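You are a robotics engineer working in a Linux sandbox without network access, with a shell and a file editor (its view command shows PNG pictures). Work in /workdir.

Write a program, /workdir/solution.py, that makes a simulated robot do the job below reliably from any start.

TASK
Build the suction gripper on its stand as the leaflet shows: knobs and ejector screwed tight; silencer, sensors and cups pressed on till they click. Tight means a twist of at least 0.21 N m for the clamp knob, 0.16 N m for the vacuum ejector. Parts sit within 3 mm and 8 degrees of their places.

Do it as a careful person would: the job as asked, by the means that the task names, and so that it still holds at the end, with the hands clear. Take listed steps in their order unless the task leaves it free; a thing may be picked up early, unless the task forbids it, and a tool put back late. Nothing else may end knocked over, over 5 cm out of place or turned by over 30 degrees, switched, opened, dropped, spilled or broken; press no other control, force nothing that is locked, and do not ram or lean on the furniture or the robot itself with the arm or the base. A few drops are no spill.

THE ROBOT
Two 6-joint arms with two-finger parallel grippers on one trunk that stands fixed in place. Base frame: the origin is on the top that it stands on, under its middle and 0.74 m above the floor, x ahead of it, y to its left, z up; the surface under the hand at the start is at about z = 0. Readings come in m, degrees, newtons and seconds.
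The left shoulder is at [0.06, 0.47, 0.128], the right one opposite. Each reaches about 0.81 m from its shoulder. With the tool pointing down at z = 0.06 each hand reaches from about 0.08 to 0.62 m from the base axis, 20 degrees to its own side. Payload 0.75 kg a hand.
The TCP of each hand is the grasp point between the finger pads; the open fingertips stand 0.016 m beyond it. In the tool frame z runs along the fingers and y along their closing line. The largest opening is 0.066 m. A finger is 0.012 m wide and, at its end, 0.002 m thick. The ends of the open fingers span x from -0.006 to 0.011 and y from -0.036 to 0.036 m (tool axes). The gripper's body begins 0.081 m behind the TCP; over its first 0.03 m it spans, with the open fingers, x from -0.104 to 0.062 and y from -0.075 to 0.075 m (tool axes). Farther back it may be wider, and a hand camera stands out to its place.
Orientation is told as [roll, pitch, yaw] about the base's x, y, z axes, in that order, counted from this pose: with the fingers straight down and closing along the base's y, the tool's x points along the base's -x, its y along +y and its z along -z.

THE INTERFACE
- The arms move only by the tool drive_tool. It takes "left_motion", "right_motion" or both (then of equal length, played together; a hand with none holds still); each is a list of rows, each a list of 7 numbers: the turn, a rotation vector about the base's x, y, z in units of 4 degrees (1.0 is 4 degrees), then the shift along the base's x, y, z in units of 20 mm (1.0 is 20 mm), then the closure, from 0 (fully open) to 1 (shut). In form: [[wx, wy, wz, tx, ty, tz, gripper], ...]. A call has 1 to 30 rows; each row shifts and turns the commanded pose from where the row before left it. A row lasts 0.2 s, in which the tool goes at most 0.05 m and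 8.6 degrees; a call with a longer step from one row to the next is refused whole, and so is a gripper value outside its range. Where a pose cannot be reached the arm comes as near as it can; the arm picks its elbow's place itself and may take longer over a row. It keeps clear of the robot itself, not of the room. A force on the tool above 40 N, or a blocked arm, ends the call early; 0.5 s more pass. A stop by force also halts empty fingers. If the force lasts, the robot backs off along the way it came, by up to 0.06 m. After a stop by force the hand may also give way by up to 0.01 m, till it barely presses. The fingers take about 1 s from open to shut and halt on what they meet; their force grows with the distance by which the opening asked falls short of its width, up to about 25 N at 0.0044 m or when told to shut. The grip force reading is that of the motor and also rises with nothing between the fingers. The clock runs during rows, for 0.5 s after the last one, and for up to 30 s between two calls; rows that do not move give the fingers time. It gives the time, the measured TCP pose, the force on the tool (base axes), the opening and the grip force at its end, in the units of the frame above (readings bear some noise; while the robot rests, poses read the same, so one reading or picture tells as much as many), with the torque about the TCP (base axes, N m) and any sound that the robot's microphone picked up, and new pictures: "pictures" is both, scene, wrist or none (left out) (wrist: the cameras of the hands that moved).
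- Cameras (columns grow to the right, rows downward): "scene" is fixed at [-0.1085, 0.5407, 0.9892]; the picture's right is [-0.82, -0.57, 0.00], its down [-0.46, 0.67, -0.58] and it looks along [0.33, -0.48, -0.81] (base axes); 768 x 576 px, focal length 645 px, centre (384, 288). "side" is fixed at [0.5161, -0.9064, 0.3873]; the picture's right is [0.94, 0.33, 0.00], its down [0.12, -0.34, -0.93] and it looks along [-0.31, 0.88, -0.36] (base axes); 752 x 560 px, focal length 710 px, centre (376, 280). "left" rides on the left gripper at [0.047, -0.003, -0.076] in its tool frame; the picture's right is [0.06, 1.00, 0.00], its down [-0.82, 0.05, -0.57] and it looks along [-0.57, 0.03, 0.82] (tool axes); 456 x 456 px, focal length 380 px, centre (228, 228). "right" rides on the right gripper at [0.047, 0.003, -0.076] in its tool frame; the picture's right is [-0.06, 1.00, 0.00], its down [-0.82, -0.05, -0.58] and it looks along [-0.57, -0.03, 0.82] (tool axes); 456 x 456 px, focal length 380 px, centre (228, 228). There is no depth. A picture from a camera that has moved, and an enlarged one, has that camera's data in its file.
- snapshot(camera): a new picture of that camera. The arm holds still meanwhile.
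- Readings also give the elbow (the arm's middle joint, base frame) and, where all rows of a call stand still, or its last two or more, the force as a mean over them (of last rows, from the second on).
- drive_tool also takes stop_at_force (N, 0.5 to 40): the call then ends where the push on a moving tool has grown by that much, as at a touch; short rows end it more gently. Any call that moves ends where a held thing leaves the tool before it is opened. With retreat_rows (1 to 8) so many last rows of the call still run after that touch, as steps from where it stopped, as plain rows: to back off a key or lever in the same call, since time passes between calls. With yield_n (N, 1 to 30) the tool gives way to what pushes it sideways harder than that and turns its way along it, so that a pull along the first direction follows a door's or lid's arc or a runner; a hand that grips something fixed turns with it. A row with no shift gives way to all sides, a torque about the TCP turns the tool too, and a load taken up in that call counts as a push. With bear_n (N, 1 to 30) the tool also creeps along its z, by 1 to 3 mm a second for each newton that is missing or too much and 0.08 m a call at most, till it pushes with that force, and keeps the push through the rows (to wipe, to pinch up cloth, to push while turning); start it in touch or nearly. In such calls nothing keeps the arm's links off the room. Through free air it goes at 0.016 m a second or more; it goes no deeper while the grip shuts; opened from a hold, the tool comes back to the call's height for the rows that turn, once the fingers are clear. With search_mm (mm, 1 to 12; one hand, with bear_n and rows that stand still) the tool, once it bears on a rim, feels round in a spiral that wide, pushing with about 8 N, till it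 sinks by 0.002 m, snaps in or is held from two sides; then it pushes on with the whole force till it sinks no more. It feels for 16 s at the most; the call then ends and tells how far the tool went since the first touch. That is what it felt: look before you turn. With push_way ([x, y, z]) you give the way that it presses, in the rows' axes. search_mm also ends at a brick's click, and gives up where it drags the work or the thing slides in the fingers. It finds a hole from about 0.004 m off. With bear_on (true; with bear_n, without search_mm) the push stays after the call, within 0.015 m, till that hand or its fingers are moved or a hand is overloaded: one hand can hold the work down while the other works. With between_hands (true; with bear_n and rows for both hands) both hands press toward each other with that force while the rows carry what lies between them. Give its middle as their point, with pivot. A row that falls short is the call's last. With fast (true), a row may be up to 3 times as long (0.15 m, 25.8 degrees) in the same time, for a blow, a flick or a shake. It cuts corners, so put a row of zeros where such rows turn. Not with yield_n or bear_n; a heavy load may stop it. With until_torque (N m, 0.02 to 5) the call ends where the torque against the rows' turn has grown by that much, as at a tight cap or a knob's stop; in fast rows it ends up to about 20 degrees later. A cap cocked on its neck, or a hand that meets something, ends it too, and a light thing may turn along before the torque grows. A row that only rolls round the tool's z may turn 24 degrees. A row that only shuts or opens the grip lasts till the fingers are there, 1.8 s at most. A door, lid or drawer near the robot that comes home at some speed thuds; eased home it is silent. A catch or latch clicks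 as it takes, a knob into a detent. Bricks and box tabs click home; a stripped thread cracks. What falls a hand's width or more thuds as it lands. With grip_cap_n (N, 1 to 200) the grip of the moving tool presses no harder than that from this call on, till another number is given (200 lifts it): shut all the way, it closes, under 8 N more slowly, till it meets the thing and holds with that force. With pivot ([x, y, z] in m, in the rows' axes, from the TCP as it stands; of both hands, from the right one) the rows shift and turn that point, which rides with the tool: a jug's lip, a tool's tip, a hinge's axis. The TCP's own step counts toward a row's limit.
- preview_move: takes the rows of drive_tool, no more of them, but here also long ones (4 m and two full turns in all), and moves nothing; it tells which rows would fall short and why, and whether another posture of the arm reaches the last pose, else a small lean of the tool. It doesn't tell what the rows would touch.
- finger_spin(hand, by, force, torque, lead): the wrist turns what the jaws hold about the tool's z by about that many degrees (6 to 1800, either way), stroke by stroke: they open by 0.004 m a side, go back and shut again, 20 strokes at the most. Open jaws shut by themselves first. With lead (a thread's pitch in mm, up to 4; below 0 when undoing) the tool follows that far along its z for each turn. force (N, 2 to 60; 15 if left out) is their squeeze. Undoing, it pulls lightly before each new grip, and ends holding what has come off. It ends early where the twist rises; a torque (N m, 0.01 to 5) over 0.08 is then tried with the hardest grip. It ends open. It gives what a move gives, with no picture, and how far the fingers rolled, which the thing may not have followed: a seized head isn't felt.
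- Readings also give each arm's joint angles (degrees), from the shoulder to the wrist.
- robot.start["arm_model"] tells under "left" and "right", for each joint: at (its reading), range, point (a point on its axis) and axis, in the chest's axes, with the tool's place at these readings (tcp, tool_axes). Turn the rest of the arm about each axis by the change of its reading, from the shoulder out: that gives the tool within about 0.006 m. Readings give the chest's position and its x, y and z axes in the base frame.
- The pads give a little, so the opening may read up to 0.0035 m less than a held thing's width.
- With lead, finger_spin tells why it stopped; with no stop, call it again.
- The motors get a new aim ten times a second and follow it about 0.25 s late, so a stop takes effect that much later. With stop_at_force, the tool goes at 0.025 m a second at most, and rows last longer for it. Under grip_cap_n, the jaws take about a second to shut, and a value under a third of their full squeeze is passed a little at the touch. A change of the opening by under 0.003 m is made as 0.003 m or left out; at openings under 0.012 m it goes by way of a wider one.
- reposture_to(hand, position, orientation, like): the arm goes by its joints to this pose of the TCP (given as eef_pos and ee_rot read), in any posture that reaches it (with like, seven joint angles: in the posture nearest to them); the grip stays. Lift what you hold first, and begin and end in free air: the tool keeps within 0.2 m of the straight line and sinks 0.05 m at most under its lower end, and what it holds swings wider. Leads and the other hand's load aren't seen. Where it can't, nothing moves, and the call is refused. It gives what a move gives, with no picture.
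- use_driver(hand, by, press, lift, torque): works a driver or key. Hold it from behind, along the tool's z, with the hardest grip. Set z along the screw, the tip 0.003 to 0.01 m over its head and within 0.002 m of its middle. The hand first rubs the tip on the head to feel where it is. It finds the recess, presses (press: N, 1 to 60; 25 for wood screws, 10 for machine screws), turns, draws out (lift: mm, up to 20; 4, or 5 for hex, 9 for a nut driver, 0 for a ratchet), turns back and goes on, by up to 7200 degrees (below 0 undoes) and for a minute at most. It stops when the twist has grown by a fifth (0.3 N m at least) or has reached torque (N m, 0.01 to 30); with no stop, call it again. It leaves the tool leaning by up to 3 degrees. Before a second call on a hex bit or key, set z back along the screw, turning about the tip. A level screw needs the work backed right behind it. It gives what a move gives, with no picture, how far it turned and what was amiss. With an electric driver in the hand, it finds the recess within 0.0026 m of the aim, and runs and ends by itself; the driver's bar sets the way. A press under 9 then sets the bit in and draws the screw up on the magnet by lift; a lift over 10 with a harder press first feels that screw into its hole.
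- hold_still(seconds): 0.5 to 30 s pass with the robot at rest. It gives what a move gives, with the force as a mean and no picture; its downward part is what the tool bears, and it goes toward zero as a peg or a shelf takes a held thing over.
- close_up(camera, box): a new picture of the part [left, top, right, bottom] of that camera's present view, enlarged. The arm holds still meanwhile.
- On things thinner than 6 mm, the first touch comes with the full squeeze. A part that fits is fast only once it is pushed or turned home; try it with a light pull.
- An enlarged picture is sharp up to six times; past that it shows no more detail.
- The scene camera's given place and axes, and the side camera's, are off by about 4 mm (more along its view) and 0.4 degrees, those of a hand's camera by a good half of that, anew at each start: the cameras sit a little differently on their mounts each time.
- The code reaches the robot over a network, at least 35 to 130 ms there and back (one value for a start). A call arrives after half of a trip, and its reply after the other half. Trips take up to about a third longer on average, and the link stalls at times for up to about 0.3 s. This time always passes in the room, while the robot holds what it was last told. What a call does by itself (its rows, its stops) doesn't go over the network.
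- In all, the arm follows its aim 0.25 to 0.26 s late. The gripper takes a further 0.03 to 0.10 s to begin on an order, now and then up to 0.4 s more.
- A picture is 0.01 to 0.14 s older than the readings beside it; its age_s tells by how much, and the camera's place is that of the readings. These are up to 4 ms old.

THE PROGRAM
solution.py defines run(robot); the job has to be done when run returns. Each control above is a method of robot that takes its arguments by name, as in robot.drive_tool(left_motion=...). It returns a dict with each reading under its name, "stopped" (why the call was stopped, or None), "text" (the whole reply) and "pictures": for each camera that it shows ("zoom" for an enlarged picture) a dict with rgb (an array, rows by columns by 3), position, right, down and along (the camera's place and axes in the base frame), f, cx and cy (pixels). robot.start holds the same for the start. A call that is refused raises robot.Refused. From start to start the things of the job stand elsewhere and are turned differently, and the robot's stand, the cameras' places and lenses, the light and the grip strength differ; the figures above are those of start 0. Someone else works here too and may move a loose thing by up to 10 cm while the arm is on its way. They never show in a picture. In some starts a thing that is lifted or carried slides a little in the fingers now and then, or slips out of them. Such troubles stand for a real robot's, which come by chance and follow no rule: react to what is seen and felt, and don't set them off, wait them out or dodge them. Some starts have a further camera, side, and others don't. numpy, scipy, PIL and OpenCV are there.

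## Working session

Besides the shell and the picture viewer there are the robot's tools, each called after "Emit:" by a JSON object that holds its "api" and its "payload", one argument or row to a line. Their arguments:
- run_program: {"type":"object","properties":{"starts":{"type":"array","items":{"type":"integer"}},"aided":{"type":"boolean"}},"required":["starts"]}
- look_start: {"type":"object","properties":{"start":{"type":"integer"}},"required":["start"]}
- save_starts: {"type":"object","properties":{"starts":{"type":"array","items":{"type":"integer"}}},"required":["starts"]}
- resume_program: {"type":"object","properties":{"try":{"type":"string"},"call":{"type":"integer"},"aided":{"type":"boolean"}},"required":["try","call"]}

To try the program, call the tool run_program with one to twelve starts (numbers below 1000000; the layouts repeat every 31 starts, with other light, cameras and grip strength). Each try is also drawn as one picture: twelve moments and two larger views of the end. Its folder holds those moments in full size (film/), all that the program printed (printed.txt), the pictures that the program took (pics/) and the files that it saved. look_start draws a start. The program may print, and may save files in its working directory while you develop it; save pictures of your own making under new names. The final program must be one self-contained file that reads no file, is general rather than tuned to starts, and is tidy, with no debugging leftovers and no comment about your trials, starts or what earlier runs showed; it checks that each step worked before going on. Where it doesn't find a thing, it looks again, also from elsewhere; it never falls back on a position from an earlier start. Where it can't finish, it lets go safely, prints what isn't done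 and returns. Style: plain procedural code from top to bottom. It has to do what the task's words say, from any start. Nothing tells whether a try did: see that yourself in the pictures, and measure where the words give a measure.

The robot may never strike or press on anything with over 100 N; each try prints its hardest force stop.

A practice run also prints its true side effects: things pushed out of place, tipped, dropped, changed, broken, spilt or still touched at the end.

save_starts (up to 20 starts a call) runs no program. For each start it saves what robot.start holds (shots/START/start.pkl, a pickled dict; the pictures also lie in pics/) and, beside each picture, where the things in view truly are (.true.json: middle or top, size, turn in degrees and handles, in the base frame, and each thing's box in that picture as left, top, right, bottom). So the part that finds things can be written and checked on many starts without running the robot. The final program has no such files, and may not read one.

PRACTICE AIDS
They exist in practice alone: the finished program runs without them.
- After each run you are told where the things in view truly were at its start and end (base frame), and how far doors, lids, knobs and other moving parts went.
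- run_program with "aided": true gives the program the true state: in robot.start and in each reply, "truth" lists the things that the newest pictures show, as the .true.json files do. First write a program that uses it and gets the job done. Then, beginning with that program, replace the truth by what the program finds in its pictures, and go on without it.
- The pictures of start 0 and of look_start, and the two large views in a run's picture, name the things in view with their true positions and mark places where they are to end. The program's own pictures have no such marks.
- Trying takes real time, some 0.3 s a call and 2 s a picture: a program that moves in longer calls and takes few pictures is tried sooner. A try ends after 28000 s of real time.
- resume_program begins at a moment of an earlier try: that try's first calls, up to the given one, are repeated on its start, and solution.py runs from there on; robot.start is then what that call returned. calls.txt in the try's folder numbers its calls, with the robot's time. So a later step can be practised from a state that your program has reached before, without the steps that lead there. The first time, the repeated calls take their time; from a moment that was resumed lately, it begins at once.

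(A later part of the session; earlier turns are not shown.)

```bash
cd /workdir && cat src/l_pick.py src/m_seat.py
```

```text
# ---------------------------------------------------------------- picking up and setting down

HOVER = 0.065
PADS = np.array([0.004, 0, 0.01])    # where the fingers grip, in the tool's frame
CUP_GRIP = 6    # N; a firmer grip squashes a cup


def around(part):
    return middle(part) + KINDS[part["kind"]]["model"]["radius"] * np.vstack([np.eye(3), -np.eye(3)])


def examine(view, part):
    """Find out from an enlarged picture how a loose part lies. Gives the part, or None if it is not there."""
    kind, K = part["kind"], KINDS[part["kind"]]
    before, was = part["T"], middle(part)
    detect(view)
    near = [p for p in loose(kind) if np.linalg.norm(middle(p) - was) < 0.03]
    if not near:
        return None
    part = min(near, key=lambda p: np.linalg.norm(middle(p) - was))
    views = [view]
    if not K["spins"]:
        views = [zoom(view, around(part))]
        views.insert(0, halved(views[0]))
        survey_maps(views[0])
    views[0]["bench"] |= cover(views[0], [placed_shape(part)], grow=0.009) & (views[0]["free"] > 0)
    best = identify_anew(views[0], part, tries=6)
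    if not best or best["merit"] < 0.4:
        lose(part)
        return None
    others = in_the_way(views, K["model"], best["T"], [part])
    lean = 1.0 if K["spins"] else 3.0
    as_before = identify(views[0], kind, [before], [part]) or best
    fits = [fit(views, K["model"], T, lying_belief(kind, T, 3, lean), others, (5, 4, 3, 2, 1.5, 1.5))
            for T in (best["T"], as_before["T"])]
    T, agree = fits[int(fits[1][1] > fits[0][1] + 0.05 and as_before["merit"] > 0.3)][:2]
    part.update(best, T=T)
    if kind == "silencer":
        orient(views[1], part)
    note('examine', kind, middle(part) * 1000, tilt_of(T) / DEG, 'merit', best["merit"], 'agree', agree, 'moved', (middle(part) - was) * 1000)
    return part


def look_for_hole(part):
    """Look at the lying silencer's ends until it is plain which of them has the hole."""
    heading = np.arctan2(part["T"][1, 2], part["T"][0, 2])
    sides = sorted(SIDES, key=lambda side: np.linalg.norm(SHOULDER[side] - middle(part)) - 0.2 * (side == S["busy"]))
    for side, end in [(side, end) for side in sides for end in ((0, 180), (180,), (0,))]:
        yaws = heading + np.add.outer(end, [0, 15, -15]).ravel() * DEG
        view = look(side, middle(part), (0.17, 0.22, 0.28), yaws, (0.55, 0.45, 0.7))
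        part = examine(view, part) if view else part
        if not part or "hole" in part:
            return
    part["hole"] = -part["T"][:3, 2]


def feel(views, side):
    """Measure how the held part sits in the hand. Gives how well the pictures agree."""
    part, tool = S["held"][side], views[0]["tool"]
    K, centre = KINDS[part["kind"]], apply(tool, PADS)
    kept = min(1, (opening(side) + 0.003) / span(part["kind"], part["in_hand"])) if part["kind"] == "cup" else 1
    mean = tool @ np.diag([1, kept, 1, 1]) @ part["in_hand"]
    prior = belief(centre, (1, 0.6, 1), (1.5, 5, 1.5), tool[:3, :3])

    def refined(start):
        rough = fit(views[:1], K["model"], start, prior, mean=mean)[0]
        T, agree = fit(views, K["model"], rough, prior, reaches=(4, 3, 2, 1.5, 1.2), mean=mean)[:2]
        moved = np.linalg.norm(apply(T, K["skin"][::20]) - apply(mean, K["skin"][::20]), axis=1).mean()
        return agree - 20 * moved, agree, T

    best = refined(mean)
    if best[1] < 0.9 * part["agreed"]:
        swung = [nudged(mean, centre, np.r_[0, 0, 0, pitch * DEG * tool[:3, 1]]) for pitch in (-21, -14, -7, 0, 7, 14, 21)]
        starts = swung + [T for start in swung for _, T in slide(views[0], K["model"], start, 24)]
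        best = max(best, *map(refined, starts), key=lambda f: f[0])
    _, agree, T = best
    change = inv(tool) @ T @ inv(mean) @ tool
    slip = np.r_[apply(change, PADS) - PADS, rotvec(change)]
    note('feel', part["kind"], 'agree', agree, 'shift', slip[:3] * 1000, 'turn', slip[3:] / DEG)
    if agree > 0.4:
        part["in_hand"] = nudged(part["in_hand"], PADS, slip * [1, 0, 1, 0, 1, 0])    # the pads allow no other slip
        part["agreed"] = max(agree, 0.55)
        update_hands()
    return agree


def close_on(side, part, in_hand, width):
    """From just before a part, go in and shut the fingers on it. True if they hold it."""
    kind, grasp = part["kind"], part["T"] @ inv(in_hand)
    settle(side, backed(grasp, 0.018), 1.5 * MM, tries=2)
    straight(side, backed(grasp, 0.004), 0.007)
    straight(side, grasp, 0.004)
    settle(side, grasp, 1.0 * MM, tries=3)
    note('grasp miss', miss(side, grasp) * 1000, S["reply"][side + "_force"])
    grip(side, 0, CUP_GRIP if kind == "cup" else 200)
    note('gripped', opening(side) * 1000, S["reply"][side + "_grasp_force"], miss(side, grasp) * 1000)
    if not -(0.016 if kind == "cup" else 0.006) < opening(side) - span(kind, in_hand) < 0.004 or opening(side) < 0.4 * span(kind, in_hand):
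        S["failed"].append((side, grasp, 2.5))
        let_go(side, width)
        return False
    off = apply(inv(S["at"][side]) @ grasp, [0, 0, 0.01]) - [0, 0, 0.01]
    part.update(in_hand=shifted(in_hand, off * [1, 0, 1]), agreed=0.8)
    S["held"][side] = part
    update_hands()
    return True


def lift_off(side):
    """A path that lifts the held part. From beside an arm's foot, where it can catch, it is drawn away first."""
    part, here, space = S["held"][side], S["at"][side], room()
    skin = apply(part["T"], KINDS[part["kind"]]["skin"])
    away = min(((point - foot[:3, 3]) * [1, 1, 0] for foot in S["base"].values() for point in skin), key=np.linalg.norm)
    if np.linalg.norm(away) > 0.122:
        return way_up(side, 0.03)
    ways = [rot_z(a) @ (0.126 * unit(away) - away) / np.cos(a) + 0.003 * EZ for a in np.array([0, 25, -25, 50, -50]) * DEG]
    clear = shifted(here, max(ways, key=lambda way: distance(space, skin + way, far=0.003)))
    return line(side, here, clear, 0.008) + line(side, clear, shifted(clear, 0.027 * EZ), 0.012)


def hover(side, grasp):
    """The pose before a grasp from which the open hand looks at the part."""
    poses = [backed(grasp, far) for far in (HOVER, 0.05, 0.085, 0.105)]
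    return max(poses, key=lambda T: -1 if reach(side, T) is None else min(own_gap(T, OPEN), 0.008))


def pick_up(plan):
    """Look at the plan's part from close by and take it. False if it has to be planned anew."""
    side, part = plan["side"], plan["part"]
    kind, model = part["kind"], KINDS[part["kind"]]["model"]
    before = levelled(kind, part["T"]) @ inv(plan["in_hand"])
    S["trying"] = side, before
    part = examine(view_from(side, hover(side, before)), part)
    pick = part and best_pick(room(), side, kind, part["T"], plan["hold"], near=before)
    if not pick or not alike_poses(levelled(kind, part["T"]) @ inv(pick[1]), before, 0.025, 35 * DEG):
        return False
    _, in_hand, width = pick
    part["T"] = levelled(kind, part["T"])
    grasp = part["T"] @ inv(in_hand)
    grip(side, width)
    path = line(side, S["at"][side], backed(grasp, 0.045)) + line(side, backed(grasp, 0.045), backed(grasp, 0.022), 0.012)
    closer = view_after(side, path)
    survey_maps(closer)
    others = in_the_way([closer], model, part["T"], [part])
    T, agree = fit([closer], model, part["T"], lying_belief(kind, part["T"], 2), others)[:2]
    note('closer', agree, (T[:3, 3] - part["T"][:3, 3]) * 1000, showing(closer, kind, T, others))
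    if agree < 0.3 or showing(closer, kind, T, others)[1] < 0.1:
        straight(side, backed(grasp, 0.05))
        lose(part)
        return False
    part["T"] = shifted(part["T"], apply(T, model["middle"]) - middle(part))
    if not close_on(side, part, in_hand, width):
        lose(part)
        return False
    feel([view_after(side, lift_off(side))], side)
    return True


def release_width(side):
    """The opening that frees the held part and keeps the fingers clear of what stands round it."""
    part, space = S["held"][side], room()
    widths = np.minimum(span(part["kind"], part["in_hand"]) + np.array([12, 9, 6]) * MM, OPEN)
    return max(widths, key=lambda width: min(finger_gap(space, S["at"][side], width), 0.002))


def draw_back(side):
    """Draw the empty hand back along its axis, or upward where it has no room for that. Gives the view from there."""
    here = S["at"][side]
    near = backed(here, 0.025)
    for end in (backed(here, HOVER), backed(here, 0.05), shifted(near, 0.03 * EZ)):
        if reach(side, end, 0) is not None and own_gap(end, opening(side)) > -0.004:
            try:
                return view_after(side, line(side, here, near, 0.01) + line(side, near, end))
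            except RuntimeError:
                break
    return view_after(side, way_up(side, 0.05))


def let_go(side, width):
    grip(side, width)
    S["held"][side] = None
    return draw_back(side)


def set_down(side, spot):
    """Lay the held part on the table, as at the pose spot or turned about its axis."""
    part = S["held"][side]
    kind = part["kind"]
    put = put_as_held(side, alike(kind, spot, part["in_hand"]))
    if not put:
        raise RuntimeError("the %s cannot be set down" % kind)
    _, T, width = put
    view = view_from(side, shifted(T @ inv(part["in_hand"]), 0.03 * EZ))
    feel([view], side)
    detect(view)
    goal = T @ inv(part["in_hand"])
    goal[2, 3] += max(0, lowest(kind, T) + MM - apply(goal, finger_points(width))[:, 2].min())
    if distance(solids([placed_shape(p) for p in others_than()]), apply(T, KINDS[kind]["skin"])) < 0.004:
        raise RuntimeError("something lies where the %s was to be set down" % kind)
    straight(side, shifted(goal, 0.006 * EZ), 0.01)
    straight(side, shifted(goal, 0.001 * EZ), 0.004)
    straight(side, shifted(goal, -0.0015 * EZ), 0.003)
    note('down', miss(side, goal) * 1000, S["reply"][side + "_force"])
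    view = let_go(side, width)
    part.update(T=T, grain=1.0, hole=-T[:3, 2])
    detect(view)

# ---------------------------------------------------------------- putting parts on their seats

PITCH = {"knob": 1.15 * MM, "ejector": 1.35 * MM}
TIGHT = {"knob": 0.21, "ejector": 0.16}
# To what height over its place a held part is lowered, and below what height it is past the rim (mm).
SINK = {"spine": (0, 5), "cross arm": (1, 20), "knob": (5, 10.5), "ejector": (4, 8.5), "silencer": (0, 4.5),
        "sensor": (0, 6.5), "spring": (1.5, 23), "cup": (0, 4.5)}


def spin_on(seat, T):
    """How far a pose is turned about a seat's axis."""
    local = inv(seat) @ T
    return np.arctan2(local[1, 0] - local[0, 1], local[0, 0] + local[1, 1])


def carrier_of(step):
    """The shape and the pose of what a step's part goes on."""
    carrier = STEPS[step][1]
    if carrier is None:
        return STAND, S["stand"]
    return KINDS[S["built"][carrier]["kind"]]["model"], S["built"][carrier]["T"]


def sight_carrier(views, step):
    """Measure what a step's part goes on. Gives the seat's pose."""
    (model, T), seat = carrier_of(step), seat_pose(step)
    things = [thing for thing in in_the_way(views, model, T) if thing[1] is not T]
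    prior = belief(seat[:3, 3], (1.5, 1.5, 0.5), (0.3, 0.3, 1.0))
    starts = [T] + [guess for _, guess in slide(views[0], model, T, 10, things)]
    rough = max((fit(views[:1], model, start, prior, things, mean=T) for start in starts), key=lambda f: f[1])[0]
    found, agree, count, _ = fit(views, model, rough, prior, things, (5, 3, 2, 1.5, 1.5), T)
    note('seat', agree, count, ((found @ inv(T) @ seat)[:3, 3] - seat[:3, 3]) * 1000, rotvec(found @ inv(T)) / DEG)
    if agree < 0.45 or count < 25:
        return seat
    if agree > 0.6 and STEPS[step][1] is not None:
        S["built"][STEPS[step][1]]["T"] = pose((*found[:2, 3], T[2, 3]), rot_z(spin_on(pose(), found)))
    return found @ inv(T) @ seat


def sight_seat(view, side, step):
    """Measure the held part and its seat in the same pictures. Gives the seat's pose."""
    part, seat = S["held"][side], seat_pose(step)
    K = KINDS[part["kind"]]
    views = [view]
    if not K["spins"]:
        views.append(zoom(view, np.vstack([apply(part["T"], K["skin"]), apply(seat, K["skin"] * [1, 1, 0.4])])))
    feel(views, side)
    return sight_carrier(views, step)


def aligned(kind, seat, T):
    """The pose on a seat that is nearest to a part's pose."""
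    spin = spin_on(seat, T)
    return seat @ pose(R=rot_z(np.round(spin / np.pi) * np.pi if KINDS[kind]["spins"] else spin))


def over_seat(side, seat, height):
    """The tool's pose that holds its part so high over a seat."""
    part = S["held"][side]
    return shifted(aligned(part["kind"], seat, part["T"]), height * seat[:3, 2]) @ inv(part["in_hand"])


def off_seat(part, seat):
    """How far a part is beside and above a seat."""
    x, y, z = apply(inv(seat), part["T"][:3, 3])
    return np.hypot(x, y), z


def bring_over(side, step):
    """Carry the held part to over its seat. Gives the seat's pose."""
    part = S["held"][side]
    kind, entry = part["kind"], KINDS[part["kind"]]["entry"]
    put = put_as_held(side, turned(kind, seat_pose(step)), entry + 0.025)
    if not put:
        raise RuntimeError("the %s does not lie right in the hand" % kind)
    S["trying"] = side, put[1] @ inv(part["in_hand"])
    view = view_from(side, shifted(S["trying"][1], (entry + 0.025) * EZ))
    if len(seen_edges(view, *carrier_of(step), [placed_shape(part)])[0]) < 45:
        aside = shifted(S["at"][side], 0.02 * unit(S["at"][side][:3, 0] * [1, 1, 0]))
        q = reach(side, aside, 0)
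        if q is not None and arm_gap(room(), side, q, opening(side)) > 0.004:
            sight_seat(view_after(side, line(side, S["at"][side], aside)), side, step)
            view = view_after(side, line(side, S["at"][side], over_seat(side, seat_pose(step), entry + 0.025)))
    seat = sight_seat(view, side, step)
    straight(side, over_seat(side, seat, entry + 0.012), 0.006)
    return seat


def line_up(side, seat):
    """Sink the held part to just over a seat in short steps, correcting its place on the way.
    False if something holds the hand up before that."""
    part = S["held"][side]
    entry = KINDS[part["kind"]]["entry"]
    for height in (0.004, 0.0028, 0.002, 0.0015):
        straight(side, over_seat(side, seat, min(entry + height, off_seat(part, seat)[1])), 0.003)
        beside, above = off_seat(part, seat)
        note('at', height * 1000, apply(inv(seat), part["T"][:3, 3]) * 1000, tilt_of(inv(seat) @ part["T"]) / DEG, bearing(side))
        if above < entry + 0.0005 or beside < 0.6 * MM and above < entry + 0.004:
            break
    return above < entry + 0.005


def rise_from(side, seat, asked):
    """Lift the held part clear of a seat, on which it may be pressing since a lower height was asked for."""
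    part = S["held"][side]
    clear = max(KINDS[part["kind"]]["entry"] + 0.007, off_seat(part, seat)[1] + 0.005)
    for _ in range(4):
        follow(side, way_up(side, clear - asked))
        asked = off_seat(part, seat)[1]
        if asked > clear - 0.003:
            return


def lower(side, seat):
    """Lower the held part along its seat's axis in short steps, till it is down or something bears it.
    Gives the last height asked for."""
    part = S["held"][side]
    entry, (last, caught) = KINDS[part["kind"]]["entry"], np.array(SINK[part["kind"]]) * MM
    second = entry - 0.0065
    for height in (entry - 0.003, *np.linspace(second, last, 2 + int((second - last) / 0.008))):
        beside, above = off_seat(part, seat)
        if above > height:
            down = shifted(S["at"][side], (height - above) * seat[:3, 2])
            straight(side, down if beside < 0.7 * MM else over_seat(side, seat, height), 0.003)
            note('lower', height * 1000, apply(inv(seat), part["T"][:3, 3]) * 1000, np.array(S["reply"][side + "_force"]))
            above = off_seat(part, seat)[1]
            if above > max(caught, height + 0.004) or above > height + 0.0012 and bearing(side) > 9:
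                break
    return height


def slip_on(side, step):
    """Get the held part onto its seat. Where it catches on the rim, it is lifted and tried a little to one side.
    Gives the seat's pose."""
    part = S["held"][side]
    kind, entry, caught = part["kind"], KINDS[part["kind"]]["entry"], SINK[part["kind"]][1] * MM
    if S["built"].pop(step, None):
        part["seated"] = False
        follow(side, way_up(side, entry + 0.012 - off_seat(part, seat_pose(step))[1]))
    seat, held_up = bring_over(side, step), 0
    for attempt in range(8):
        seat = sight_seat(view_after(side, line(side, S["at"][side], over_seat(side, seat, entry + 0.006), 0.003)), side, step)
        if tilt_of(part["T"]) > 5 * DEG:
            seat = bring_over(side, step)
            continue
        aim = shifted(seat, 0.4 * MM * np.sqrt(attempt) * rot_z(2.4 * attempt)[0])
        if not line_up(side, aim):
            rise_from(side, seat, entry)
            held_up += 1
            if held_up == 2:
                break
            continue
        asked = lower(side, aim)
        if caught < off_seat(part, seat)[1] < entry + 0.003 and not KINDS[kind]["spins"]:
            wobble(side, part["in_hand"][:3, 3])
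            note('wobbled', apply(inv(seat), part["T"][:3, 3]) * 1000)
            if off_seat(part, seat)[1] < caught + 0.001:
                asked = lower(side, seat)
        if off_seat(part, seat)[1] > caught and attempt % 4 == 3 and kind not in (*PRESSED, "spring"):
            feel_round(side, -seat[:3, 2])
        if off_seat(part, seat)[1] < caught:
            seat = sight_seat(snap(side), side, step)
            beside, above = off_seat(part, seat)
            note('seen', attempt, beside * 1000, above * 1000, tilt_of(inv(seat) @ part["T"]) / DEG)
            if above < caught and beside < 0.005 and tilt_of(part["T"]) < 12 * DEG:
                part["seated"], S["built"][step] = True, part
                return seat
        rise_from(side, seat, asked)
    raise RuntimeError("the %s does not go on its seat" % kind)


def screw(side, seat):
    """Turn the held part down its thread, stroke by stroke; the last turn is a slow one. True once it is tight."""
    part = S["held"][side]
    kind, height, snug = part["kind"], off_seat(part, seat)[1], False
    for _ in range(13):
        if not snug:
            by, snug = roll(side, 162 * DEG - S["q"][side][5], until_torque=0.12)
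            snug = snug or twist(side) > 0.17
            height = max(height - PITCH[kind] * by / (2 * np.pi), 0)
            note('roll', by / DEG, height * 1000, apply(inv(seat), part["T"][:3, 3]) * 1000, opening(side) * 1000, twist(side))
        grip(side, KINDS[kind]["width"] + 0.014)
        roll(side, -60 * DEG * ((S["q"][side][5] + 162 * DEG) // (60 * DEG)))
        note('back', apply(inv(seat), part["T"][:3, 3]) * 1000)
        settle(side, over_seat(side, seat, height), 1.2 * MM, tries=3)
        grip(side, 0)
        if snug:
            by, stopped = roll(side, 30 * DEG, 1.5 * DEG, until_torque=1.4 * TIGHT[kind])
            note('tighten', by / DEG, stopped, opening(side) * 1000, twist(side))
            if stopped or twist(side) > TIGHT[kind] + 0.04:
                return True
            snug = twist(side) > 0.12
    return False


def put_on(side, step):
    """Put the held part on its seat, screw it tight if it has a thread, and let go. Gives the view after that."""
    part = S["held"][side]
    snaps, seat = S["snaps"], seat_pose(step)
    on_thread = part["seated"] and part["kind"] in SCREWED and off_seat(part, seat)[1] < SINK[part["kind"]][1] * MM
    seat = sight_seat(snap(side), side, step) if on_thread else slip_on(side, step)
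    part["fast"] = screw(side, seat) if part["kind"] in SCREWED else S["snaps"] > snaps
    return let_go(side, release_width(side))


# ---------------------------------------------------------------- checking and pressing home

def measure(view, step):
    """Fit a built-in part to a view. True if it is seen on its seat, False if it is missing, None if it is hidden."""
    part = S["built"][step]
    kind, K = part["kind"], KINDS[part["kind"]]
    seat = aligned(kind, seat_pose(step), part["T"])
    others = in_the_way([view], K["model"], seat, [part])
    survey_maps(view)
    whole = dict(view, bench=view["free"] > 0)
    if showing(whole, kind, seat, others)[0] < 0.25:
        return None
    reach_of = np.vstack([apply(shifted(seat, rise * EZ), K["skin"]) for rise in (0, K["entry"] / 2)])
    views = [view] if K["spins"] else [view, zoom(view, reach_of, 20)]
    prior = belief(seat[:3, 3], (1.5, 1.5, 6), 1.5 if K["spins"] else 4)
    fits = []
    for spin in range(0, 60, 10) if kind == "knob" else (0,):
        mean = seat @ pose(R=rot_z(spin * DEG))
        fits += [(fit(views[:1], K["model"], shifted(mean, rise * EZ), prior, others, mean=mean), rise, mean)
                 for rise in np.arange(0, K["entry"] + 0.002, 0.004)[:3 if kind == "knob" else None]]
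    (T, *_), _, mean = max(fits, key=lambda f: f[0][1] - 4 * f[1])
    T, agree = fit(views, K["model"], T, prior, others, (5, 3, 2, 1.5, 1.5), mean)[:2]
    colour = showing(whole, kind, T, others)[1]
    note('measure', kind, agree, colour, apply(inv(seat), T[:3, 3]) * 1000, rotvec(inv(seat) @ T) / DEG)
    if agree < (0.3 if colour > 0.5 and K["colour"] not in PLAIN else 0.5) or colour < 0.15 and agree < 0.65:
        return False
    part["T"] = T if not K["spins"] or seat[:3, 0] @ seat_pose(step)[:3, 0] > 0 else T @ pose(R=rot_z(np.pi))
    return True


def is_there(step, view):
    """Whether a built-in part is on its seat, by the given view or by others from round about."""
    part, side = S["built"][step], S["busy"]
    verdicts = [measure(view, step) if view else None]
    for side, quarter in [(s, k) for s in (side, other_side(side)) for k in (0, 2, 1, 3)]:
        if verdicts[-1] or verdicts.count(False) >= 3 or part["fast"] and view:
            break
        view = look(side, middle(part), (0.17, 0.21), (90 * quarter + np.array([0, 20, -20])) * DEG, (0.3, 0, 0.55))
        verdicts.append(view and measure(view, step))
    return bool(verdicts[-1]) or part["fast"] or False not in verdicts


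def sits(step):
    part, seat = S["built"][step], seat_pose(step)
    beside, above = off_seat(part, seat)
    return above < (0.007 if part["kind"] == "spring" else 0.0025) and beside < 0.0035 and tilt_of(part["T"]) < 6 * DEG


def top_of(part):
    return apply(part["T"], KINDS[part["kind"]]["skin"][:, 2].max() * EZ)


def press_pose(part, width):
    """The handiest way to set the fingertips on a part's top: the hand, its pose and the point of it that touches."""
    space, top, options = room(part), top_of(part), []
    for side in SIDES:
        for lean, across in ((0, 3.8), (12, 9), (-12, -1.4), (25, 9), (-25, -1.4), (38, 9), (-38, -1.4)):
            tip = np.array([across * MM, 0, 0.016])
            for yaw in ALL_ROUND:
                T = tool_pose((0, 0, 0), yaw, lean * DEG)
                T[:3, 3] = top - T[:3, :3] @ tip
                found = hand_cost(space, side, T, [width], top[2] - 0.01, HOVER)
                if found:
                    swing_by = np.linalg.norm(rotvec(T @ inv(S["at"][side]))) if side == S["busy"] else 3
                    options.append((found[0] + abs(lean) / 8 + 0.25 * swing_by, side, T, tip))
    if not options:
        raise RuntimeError("no hand can press on the %s" % part["kind"])
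    return min(options, key=lambda o: o[0])[1:]


def press_home(step):
    """Press a part down with the fingertips till it clicks. Gives the view after that."""
    part, snaps = S["built"][step], S["snaps"]
    width = 0.016 if part["kind"] == "cup" else 0.003
    side, T, tip = press_pose(part, width)
    S["trying"] = side, T.copy()
    view = view_from(side, backed(T, 0.05))
    if measure(view, step) is False:
        return view
    T[:3, 3] = top_of(part) - T[:3, :3] @ tip
    grip(side, width)
    straight(side, shifted(T, 0.012 * EZ))
    settle(side, shifted(T, 0.004 * EZ), 0.9 * MM, tip, 3)
    straight(side, shifted(T, -0.001 * EZ), 0.003)
    note('touch', side, 180 - round(tilt_of(T) / DEG), miss(side, T, tip) * 1000, np.array(S["reply"][side + "_force"]))
    press(side, tip, -EZ, range(12, 50, 4))
    part["fast"] = S["snaps"] > snaps
    if not part["fast"]:
        S["failed"].append((*S["trying"], 4))
    follow(side, way_up(side, 0.015))
    set_opening(side, OPEN)
    return view_after(side, line(side, S["at"][side], backed(T, 0.055)))


def take_again(step):
    """Take hold of a part that is on its seat. Gives the hand."""
    part = S["built"][step]
    plan = best_way(room(), part["kind"], part["T"], finishes(step))
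    if not plan:
        raise RuntimeError("no hand can take the %s again" % part["kind"])
    side, in_hand = plan["side"], plan["in_hand"]
    before = levelled(part["kind"], part["T"])
    S["trying"] = side, before @ inv(in_hand)
    measure(view_from(side, backed(before @ inv(in_hand), 0.05)), step)
    period = np.pi if KINDS[part["kind"]]["spins"] else np.pi / 3 if part["kind"] == "knob" else 1e-3
    part["T"] = part["T"] @ pose(R=rot_z(np.round(spin_on(part["T"], before) / period) * period))
    grip(side, plan["width"])
    if not close_on(side, part, in_hand, plan["width"]):
        raise RuntimeError("the %s could not be taken again" % part["kind"])
    return side
```

```bash
cd /workdir && cat dev/n.sh; grep -n "" runs/024_start145/notes.txt | awk -F: '$1>0' | sed -n '/STEP 13/,$p' | cut -d: -f2- | cut -c1-150 | head -120
```

```text
#!/bin/bash
# brief notes of a run
grep -v -E "^ *[0-9]+ +[0-9.]+ (feel|seat|at|back|closer|grasp|checkpoint|roll|STOPPED drive_tool stopped in row [0-9]+ .[a-z]+ hand.: (it sank|the torque))" /workdir/runs/$1/notes.txt | sed -E 's/(left|right) joints allow[^|]*\|//; s/the (left|right) tool went since the first touch/went/; s/stopped in row 2 \((left|right) hand\): //' | cut -c1-${2:-170}
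 695 1116.9 === STEP 13 cup cpu 46.152 MB 127
 695 1116.9 plan cup right 15 0.009 1.8 False
 697 1120.3 examine cup [49.04, -239.14, 11.81] 0.196 merit 0.749 agree 0.992 moved [0.31, 0.21, 0.09]
 699 1123.3 closer 0.994 [-0.2, -0.03, -0.09] (np.float64(0.5), np.float64(1.0))
 703 1127.0 grasp miss [-0.21, -0.65, -0.36] [-0.8, 0.5, 1.8]
 704 1130.1 gripped 29.4 3.7 [-0.09, -0.53, -0.64]
 705 1131.5 feel cup agree 0.487 shift [-0.07, 0.18, 0.29] turn [0.11, 0.79, 0.04]
 708 1141.5 feel cup agree 0.472 shift [-0.13, 0.31, 0.12] turn [0.19, -1.24, 0.09]
 708 1141.5 seat 0.162 21 [0.1, -0.47, 0.02] [-0.01, 0.0, 0.58]
 711 1144.1 feel cup agree 0.542 shift [-0.16, 0.5, 0.06] turn [0.15, -1.47, -0.01]
 711 1144.1 seat 0.965 28 [-0.42, -0.29, 0.03] [0.01, 0.02, 0.9]
 712 1145.0 at 4.0 [-0.44, 0.75, 12.24] 0.11 1.4
 713 1145.8 at 2.8 [-0.93, 0.05, 10.84] 0.109 2.5
 714 1146.7 at 2.0 [-0.92, 0.28, 9.87] 0.052 1.6
 715 1147.5 at 1.5 [-0.27, 0.3, 10.11] 0.112 2.0
 716 1148.5 lower 5.0 [0.05, 0.68, 6.66] [6.0, 10.5, 2.1]
 717 1149.5 lower 1.5 [0.75, 1.09, 5.0] [6.5, 10.6, 2.7]
 718 1150.5 lower 0.0 [0.78, 0.48, 4.25] [6.0, 9.9, 4.5]
 720 1150.5 feel cup agree 0.43 shift [-0.4, -0.04, -0.18] turn [-0.05, -1.69, -0.03]
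 720 1150.5 seat 0.833 11 [0.0, 0.06, -0.0] [0.0, -0.0, -0.02]
 720 1150.5 seen 0 0.221 4.349 0.997
 723 1154.2 measure cup 0.076 0.875 [-0.22, 0.03, 1.04] [-0.14, -0.56, -0.0]
 726 1162.2 measure cup 0.276 0.938 [-0.4, 0.2, 5.13] [-6.83, -3.95, 0.01]
 728 1164.8 measure cup 0.21 1.0 [-2.71, -0.76, 3.6] [-1.32, -4.48, 0.01]
 728 1164.8 GONE
 728 1164.8 checkpoint
 728 1164.8 plan cup right 15 0.009 1.81 False
 730 1168.5 examine cup [374.53, -259.49, 25.75] 0.404 merit 0.748 agree 0.986 moved [0.19, -0.08, -0.05]
 732 1171.5 closer 0.996 [-0.16, 0.06, -0.14] (np.float64(0.5), np.float64(1.0))
 735 1174.8 grasp miss [-0.73, -0.24, -0.5] [1.5, 1.2, 3.4]
 736 1178.1 gripped 29.1 3.7 [0.0, 0.62, -0.02]
 737 1179.5 feel cup agree 0.568 shift [-0.29, 0.04, 0.09] turn [0.01, 0.65, -0.0]
 740 1187.4 feel cup agree 0.446 shift [-0.2, -0.01, 0.14] turn [-0.01, -0.6, 0.01]
 740 1187.4 seat 0.825 32 [0.01, -0.46, 0.0] [-0.01, 0.02, -0.07]
 743 1191.3 feel cup agree 0.24 shift [-0.73, -0.03, -0.35] turn [-0.03, 4.11, -0.03]
 743 1191.3 seat 0.815 30 [-0.02, 0.35, -0.01] [0.01, -0.01, -0.14]
 744 1192.7 at 4.0 [-0.9, 1.31, 15.77] 0.666 7.1
 745 1193.7 at 2.8 [-1.06, 0.39, 15.66] 0.135 3.9
 746 1194.7 at 2.0 [-0.74, 1.32, 15.12] 0.439 13.7
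 747 1195.7 at 1.5 [-0.72, 1.62, 15.05] 0.653 15.5
 753 1200.6 feel cup agree 0.229 shift [-0.72, 0.0, -0.28] turn [-0.01, 4.13, -0.03]
 753 1200.6 seat 0.815 24 [-0.1, -0.31, -0.0] [-0.03, 0.03, -0.03]
 754 1202.1 at 4.0 [2.99, -0.99, 15.69] 0.451 4.2
 755 1203.1 at 2.8 [3.03, -0.86, 15.63] 0.562 5.1
 756 1204.3 at 2.0 [2.93, -0.78, 15.61] 0.612 6.3
 757 1205.5 at 1.5 [2.9, -0.5, 15.27] 0.713 15.7
 759 1207.3 TROUBLE the cup does not go on its seat
 759 1207.3 checkpoint
 761 1213.9 feel cup agree 0.298 shift [-0.82, -0.04, -0.32] turn [-0.03, 4.02, -0.03]
 764 1217.3 down [0.36, -0.76, 1.62] [-0.1, 0.4, 2.2]
 766 1220.8 checkpoint
 766 1220.8 plan cup left 0 0.009 1.14 False
 769 1231.8 examine cup [188.07, -80.58, 11.49] 0.477 merit 0.726 agree 0.94 moved [-1.93, -0.58, -0.51]
 771 1235.2 closer 0.931 [-0.11, 0.74, -0.1] (np.float64(0.5), np.float64(1.0))
 777 1240.7 grasp miss [0.11, 0.46, 0.21] [-1.9, 6.1, 0.7]
 778 1243.8 gripped 29.4 4.2 [-0.1, 1.24, -3.09]
 779 1245.2 feel cup agree 0.456 shift [-0.44, 0.39, 0.43] turn [0.01, 0.49, 0.07]
 781 1248.2 feel cup agree 0.381 shift [-0.09, -0.04, -0.35] turn [0.2, -1.22, -0.04]
 781 1248.2 seat 0.558 112 [-0.76, 1.18, -0.11] [-0.04, 0.02, -0.43]
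 784 1252.2 feel cup agree 0.633 shift [-0.81, 0.04, -2.56] turn [-0.04, -9.13, 0.0]
 784 1252.2 seat 0.651 110 [-0.46, 1.34, -0.15] [-0.02, 0.01, -0.78]
 786 1255.7 feel cup agree 0.522 shift [-2.2, -0.51, -2.46] turn [0.06, -3.74, 0.42]
 786 1255.7 seat 0.768 85 [-0.01, -0.47, -0.07] [0.09, -0.02, 0.32]
 789 1258.3 feel cup agree 0.265 shift [-0.91, -0.05, -0.94] turn [-0.04, -0.19, 0.01]
 789 1258.3 seat 0.853 78 [0.0, 0.01, -0.03] [0.06, -0.01, 0.1]
 790 1259.6 at 4.0 [1.31, 0.68, 16.27] 0.26 9.8
 791 1260.6 at 2.8 [1.31, 0.63, 16.09] 0.648 12.8
 792 1261.9 at 2.0 [1.51, 0.63, 15.89] 0.648 14.4
 793 1263.1 SOUND drive_tool heard snap
 793 1263.1 at 1.5 [1.03, 0.75, 15.09] 0.469 21.4
 799 1267.8 feel cup agree 0.261 shift [-0.99, 0.06, -1.01] turn [0.01, -0.49, -0.05]
 799 1267.8 seat 0.812 64 [-0.0, -0.09, -0.12] [0.08, -0.02, 0.06]
 800 1269.1 at 4.0 [-2.43, -1.76, 15.64] 0.057 4.2
 801 1270.1 at 2.8 [-2.34, -1.8, 15.46] 0.384 8.6
 802 1271.4 at 2.0 [-2.15, -1.85, 15.58] 0.772 9.1
 803 1272.6 at 1.5 [-1.97, -2.06, 15.3] 0.715 16.4
 806 1275.3 TROUBLE the cup does not go on its seat
 806 1275.3 checkpoint
 808 1278.6 feel cup agree 0.311 shift [-1.0, -0.05, -0.94] turn [-0.03, -0.67, 0.02]
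 811 1282.6 down [0.04, 0.46, 1.13] [0.5, -0.7, 2.2]
 813 1285.8 checkpoint
 813 1285.8 plan cup left 0 0.009 1.13 False
 815 1289.8 examine cup [346.72, 136.19, 11.75] 1.196 merit 0.7 agree 0.885 moved [-3.28, -3.81, -0.25]
 817 1292.8 closer 0.925 [-0.13, 0.13, 0.18] (np.float64(0.5625), np.float64(1.0))
 823 1298.3 grasp miss [2.14, -0.76, 1.94] [1.4, -1.3, -2.8]
 824 1301.7 gripped 27.8 4.6 [2.22, -0.64, 1.74]
 825 1303.1 feel cup agree 0.73 shift [-0.25, -0.07, 0.72] turn [0.07, 0.09, 0.01]
 827 1305.2 feel cup agree 0.486 shift [-0.51, 0.22, 1.72] turn [-3.04, 12.14, -0.17]
 827 1305.2 seat 0.472 150 [0.04, 0.24, -0.07] [-0.06, 0.0, -0.44]
 830 1308.8 feel cup agree 0.428 shift [0.15, -0.08, -0.87] turn [-0.25, -17.22, 0.03]
 830 1308.8 seat 0.646 122 [0.17, 0.18, -0.16] [-0.05, -0.06, -0.46]
 832 1312.6 feel cup agree 0.532 shift [-1.02, -0.02, -0.2] turn [-0.22, 7.14, 0.0]
 832 1312.6 seat 0.675 190 [0.69, -0.73, -0.0] [-0.08, 0.19, 0.15]
 835 1315.7 feel cup agree 0.542 shift [2.78, -0.19, 1.08] turn [0.09, 0.93, 0.02]
 835 1315.7 seat 0.823 174 [0.23, 0.02, -0.08] [-0.03, 0.15, 0.0]
 836 1317.1 at 4.0 [2.61, 1.85, 14.8] 0.39 4.0
 837 1318.2 at 2.8 [3.07, 1.13, 13.22] 0.659 7.4
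 838 1319.2 at 2.0 [2.85, 1.29, 13.21] 0.522 7.5
 839 1320.7 at 1.5 [2.52, 1.69, 13.1] 0.358 7.6
 843 1323.7 feel cup agree 0.32 shift [-0.73, -0.19, -0.37] turn [-0.19, -0.93, -0.02]
 843 1323.7 seat 0.817 191 [-0.27, 0.5, -0.07] [-0.02, 0.19, 0.25]
 844 1325.1 at 4.0 [-2.36, -2.41, 13.29] 0.339 4.8
 845 1326.2 at 2.8 [-2.08, -2.36, 13.2] 0.342 4.1
 846 1327.2 at 2.0 [-0.68, -1.38, 13.3] 0.332 3.0
 847 1328.2 at 1.5 [-0.27, -1.04, 13.21] 0.62 9.5
 848 1329.0 TROUBLE the cup does not go on its seat
 848 1329.0 checkpoint
 850 1334.1 feel cup agree 0.448 shift [-0.78, -0.23, -0.28] turn [-0.1, -0.44, -0.05]
 853 1337.4 down [-0.31, -0.55, 1.63] [0.3, -0.8, 1.3]
 855 1340.6 checkpoint
 855 1340.6 plan cup left 0 0.009 1.13 False
 857 1342.4 examine cup [345.58, 135.63, 11.9] 0.935 merit 0.724 agree 0.932 moved [-4.42, -4.37, -0.1]
 859 1345.7 closer 0.948 [0.15, 0.47, 0.04] (np.float64(0.5), np.float64(1.0))
 862 1348.9 grasp miss [0.16, 0.65, -0.06] [-0.5, -1.6, 2.5]
 863 1352.2 gripped 28.3 3.1 [0.56, 0.56, 0.34]
 864 1353.7 feel cup agree 0.711 shift [-0.0, 0.01, 0.71] turn [-0.02, 0.6, -0.02]
 866 1356.1 feel cup agree 0.355 shift [-0.24, 0.33, 0.94] turn [-0.16, 4.74, 0.03]
 866 1356.1 seat 0.44 139 [-1.05, 0.64, -0.09] [-0.04, 0.03, -0.1]
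 869 1359.4 feel cup agree 0.461 shift [-0.17, 0.01, 0.04] turn [-0.02, -8.59, -0.06]
 869 1359.4 seat 0.744 100 [-0.84, 0.45, -0.07] [-0.03, 0.03, -0.22]
```

```bash
cd /workdir/dev && cat an23.py | head -40; python3 an23.py 024 cup 2>&1 | cut -c1-200 | head -100
```

```text
from runlog import *
import re,sys
R=[]
for r in sorted(glob.glob('/workdir/runs/%s_*'%sys.argv[1])):
    E=entries(r); C={e[1]:e for e in E if e[0]=='call'}; V=[e for e in E if e[0]=='view']
    L=[l.split(None,3) for l in open(r+'/notes.txt') if re.match(r' *\d+ +[\d.]+ ',l) and len(l.split())>3]
    kind=None; tries=[]
    for n,t,tag,rest in L:
        n=int(n)
        if tag=='===': kind=rest.split()[2]
        if kind!=sys.argv[2]: continue
        if tag=='plan': tries=[]; lean=rest.split()[2]
        if tag=='lower':
            p=eval(rest[rest.index('['):rest.index(']')+1]); 
            if not tries or n>tries[-1][0]+4: tries.append((n,p))
            last=(n,p)
        if tag=='seen' and float(rest.split()[2])<2.6:
            v=[e for e in V if e[1]>n][0]; side='left' if 'left_motion' in C[last[0]][3] else 'right'
            T=C[last[0]][5][side]; y=unit(T[:3,1]*[1,1,0]); x=np.cross(EZ,y)
            x*=np.sign(x@T[:3,0])
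            arms=[p for p in v[5] if p['kind']=='cross arm']; arm=min(arms,key=lambda p:np.linalg.norm(p['T'][:3,3]-T[:3,3]))['T']
            me=min([p for p in v[5] if p['kind']==kind],key=lambda p:np.linalg.norm(p['T'][:3,3]-T[:3,3]))
            f=lambda p:np.array([x,y])@arm[:3,:3]@np.array(p)
            w=C[last[0]][4][side+'_grip_width']*1000
            R.append(np.r_[f(last[1]),last[1][2]])
            print(r[-3:],n,side[0],'lean',lean,'pitch %.0f'%(np.arctan2(me['in_hand'][0,2],-me['in_hand'][2,2])/DEG),'w %.0f'%w,'in',f(last[1]).round(1),last[1][2],'tries',[(*f(p).round(1).tolist(),p[2]) for _,p in tries][:4])
R=np.array(R); print(R.mean(0),R.std(0))
126 725 l lean 0 pitch 6 w 32 in [-0.8 -0.1] 1.05 tries [(-0.8, 0.2, 4.66)]
126 763 r lean 15 pitch 16 w 28 in [0.4 0.8] 5.22 tries [(0.2, 0.5, 5.57)]
126 1056 r lean 0 pitch 12 w 32 in [ 0.3 -0. ] -1.69 tries [(0.2, -0.0, 4.48)]
126 1112 l lean 15 pitch 22 w 32 in [-1.1 -0.6] -2.39 tries [(1.3, 0.1, 6.7)]
127 736 l lean 30 pitch 29 w 26 in [ 0.7 -0.1] 0.13 tries [(-1.3, 0.3, 6.52)]
127 766 r lean 45 pitch 46 w 28 in [ 0.9 -2.5] 1.89 tries [(1.4, -1.2, 7.4)]
127 877 r lean 30 pitch 30 w 29 in [-0.4 -1.2] 4.78 tries [(-0.3, -0.3, 7.96)]
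129 973 r lean 15 pitch 24 w 28 in [-0.   0.3] 4.52 tries [(0.2, 0.3, 4.87)]
129 1062 r lean 0 pitch 10 w 32 in [-0.3  0.1] -1.64 tries [(-0.5, 0.1, 5.78)]
129 1106 r lean 15 pitch 13 w 32 in [0.7 1. ] 0.76 tries [(1.3, 0.1, 5.23)]
129 1165 l lean 30 pitch 44 w 33 in [ 0.9 -0.2] 0.08 tries [(-1.2, -1.5, 4.82)]
129 1218 r lean 15 pitch 20 w 32 in [-0.8  0.1] 0.27 tries [(0.8, -0.4, 6.72)]
131 745 l lean 0 pitch 10 w 33 in [-0.7 -0.3] -1.35 tries [(0.0, -0.6, 5.23)]
131 788 r lean 30 pitch 29 w 32 in [0.3 0.9] 0.58 tries [(1.0, -0.9, 6.66)]
131 885 r lean 45 pitch 47 w 34 in [ 1.4 -0.3] 1.19 tries [(0.7, 0.7, 7.5)]
135 847 l lean 15 pitch 22 w 27 in [0.4 0.2] 1.06 tries [(-0.9, -0.3, 6.36)]
135 887 r lean 0 pitch 7 w 33 in [0.2 0.5] 0.8 tries [(-0.3, 0.8, 6.01)]
139 675 l lean 0 pitch 3 w 31 in [0.3 0. ] 0.44 tries [(-0.4, -0.0, 8.44)]
139 715 l lean -15 pitch -15 w 32 in [0.5 0. ] -0.22 tries [(0.0, 0.0, 4.86)]
139 755 r lean 15 pitch 17 w 33 in [0.1 0.6] 0.48 tries [(-0.6, -0.7, 5.95)]
139 812 l lean 30 pitch 29 w 32 in [-1.   0.2] -2.98 tries [(1.7, -0.9, 5.1)]
143 695 l lean 0 pitch 8 w 27 in [0.9 0.9] -2.48 tries [(0.5, -0.5, 5.25)]
143 1057 l lean 0 pitch 19 w 26 in [ 1.1 -2.2] -2.74 tries [(0.8, -0.5, 4.84), (-0.5, -0.7, 6.05)]
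143 1142 l lean 15 pitch 17 w 31 in [ 0.5 -0.4] -1.1 tries [(-1.4, 0.6, 7.87)]
148 777 r lean 30 pitch 27 w 27 in [ 0.3 -0.3] 1.27 tries [(0.1, -0.3, 1.16)]
148 935 r lean 15 pitch 16 w 33 in [ 0.1 -1.2] 0.97 tries [(0.1, -0.3, 7.05)]
148 988 l lean 15 pitch 15 w 33 in [1.1 0.1] 1.76 tries [(0.9, -0.1, 4.27)]
149 717 l lean 0 pitch 15 w 28 in [0.  0.2] -0.31 tries [(-0.4, -0.3, 5.79)]
149 762 l lean 15 pitch 17 w 27 in [-0.1 -0.3] -0.9 tries [(-0.7, 0.5, 7.18)]
149 847 r lean 15 pitch 17 w 33 in [-0.2  0.4] 1.1 tries [(-0.1, 0.9, 5.48)]
154 798 l lean 0 pitch 3 w 29 in [ 0.3 -0.9] -0.2 tries [(-1.8, -0.3, 6.48)]
154 831 r lean 30 pitch 30 w 33 in [ 0.4 -1.4] 1.64 tries [(1.9, -1.9, 8.65)]
154 866 r lean 30 pitch 29 w 29 in [-0.1 -0.6] 0.4 tries [(0.3, -0.7, 0.19)]
154 977 l lean 15 pitch 20 w 29 in [0.3 0.1] 0.31 tries [(-0.7, -0.3, 5.88)]
154 1028 l lean 15 pitch 20 w 28 in [-0.5  2.7] 0.26 tries [(0.3, 1.7, 5.41)]
154 1058 l lean 30 pitch 18 w 30 in [3.3 6.6] 0.32 tries [(-1.8, -4.1, 2.89)]
[0.2503 0.0879 0.3689] [0.7843 1.4261 1.8463]
```

```bash
cd /workdir && cat dev/show.py | head -40; python3 dev/show.py runs/024_start145 1 705 711 720 723 726 728 743 753
```

```text
from runlog import *
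import sys
def overlay(run,n,scale=2):
    out=[]; V=run_views(run)
    for i,v in enumerate(V):
        if v['n'] in n:
            w=full(v); parts=v['parts']
            items=[(STAND,v['fx']['stand'],(0,255,255))]+[(KINDS[p['kind']]['model'],p['T'],(255,0,255)) for p in parts]
            im=draw(w,items,scale); cv2.putText(im,'%d'%v['n'],(4,20),0,.7,(0,255,0),2); out.append(im)
    return out
if __name__=='__main__':
    ims=overlay(sys.argv[1],list(map(int,sys.argv[3:])),float(sys.argv[2])); c=int(1900//ims[0].shape[1])
    c=min(c,len(ims)); ims+=[0*ims[0]]*(-len(ims)%c); cv2.imwrite('tmp/a.png',np.vstack([np.hstack(ims[i:i+c]) for i in range(0,len(ims),c)]))
```

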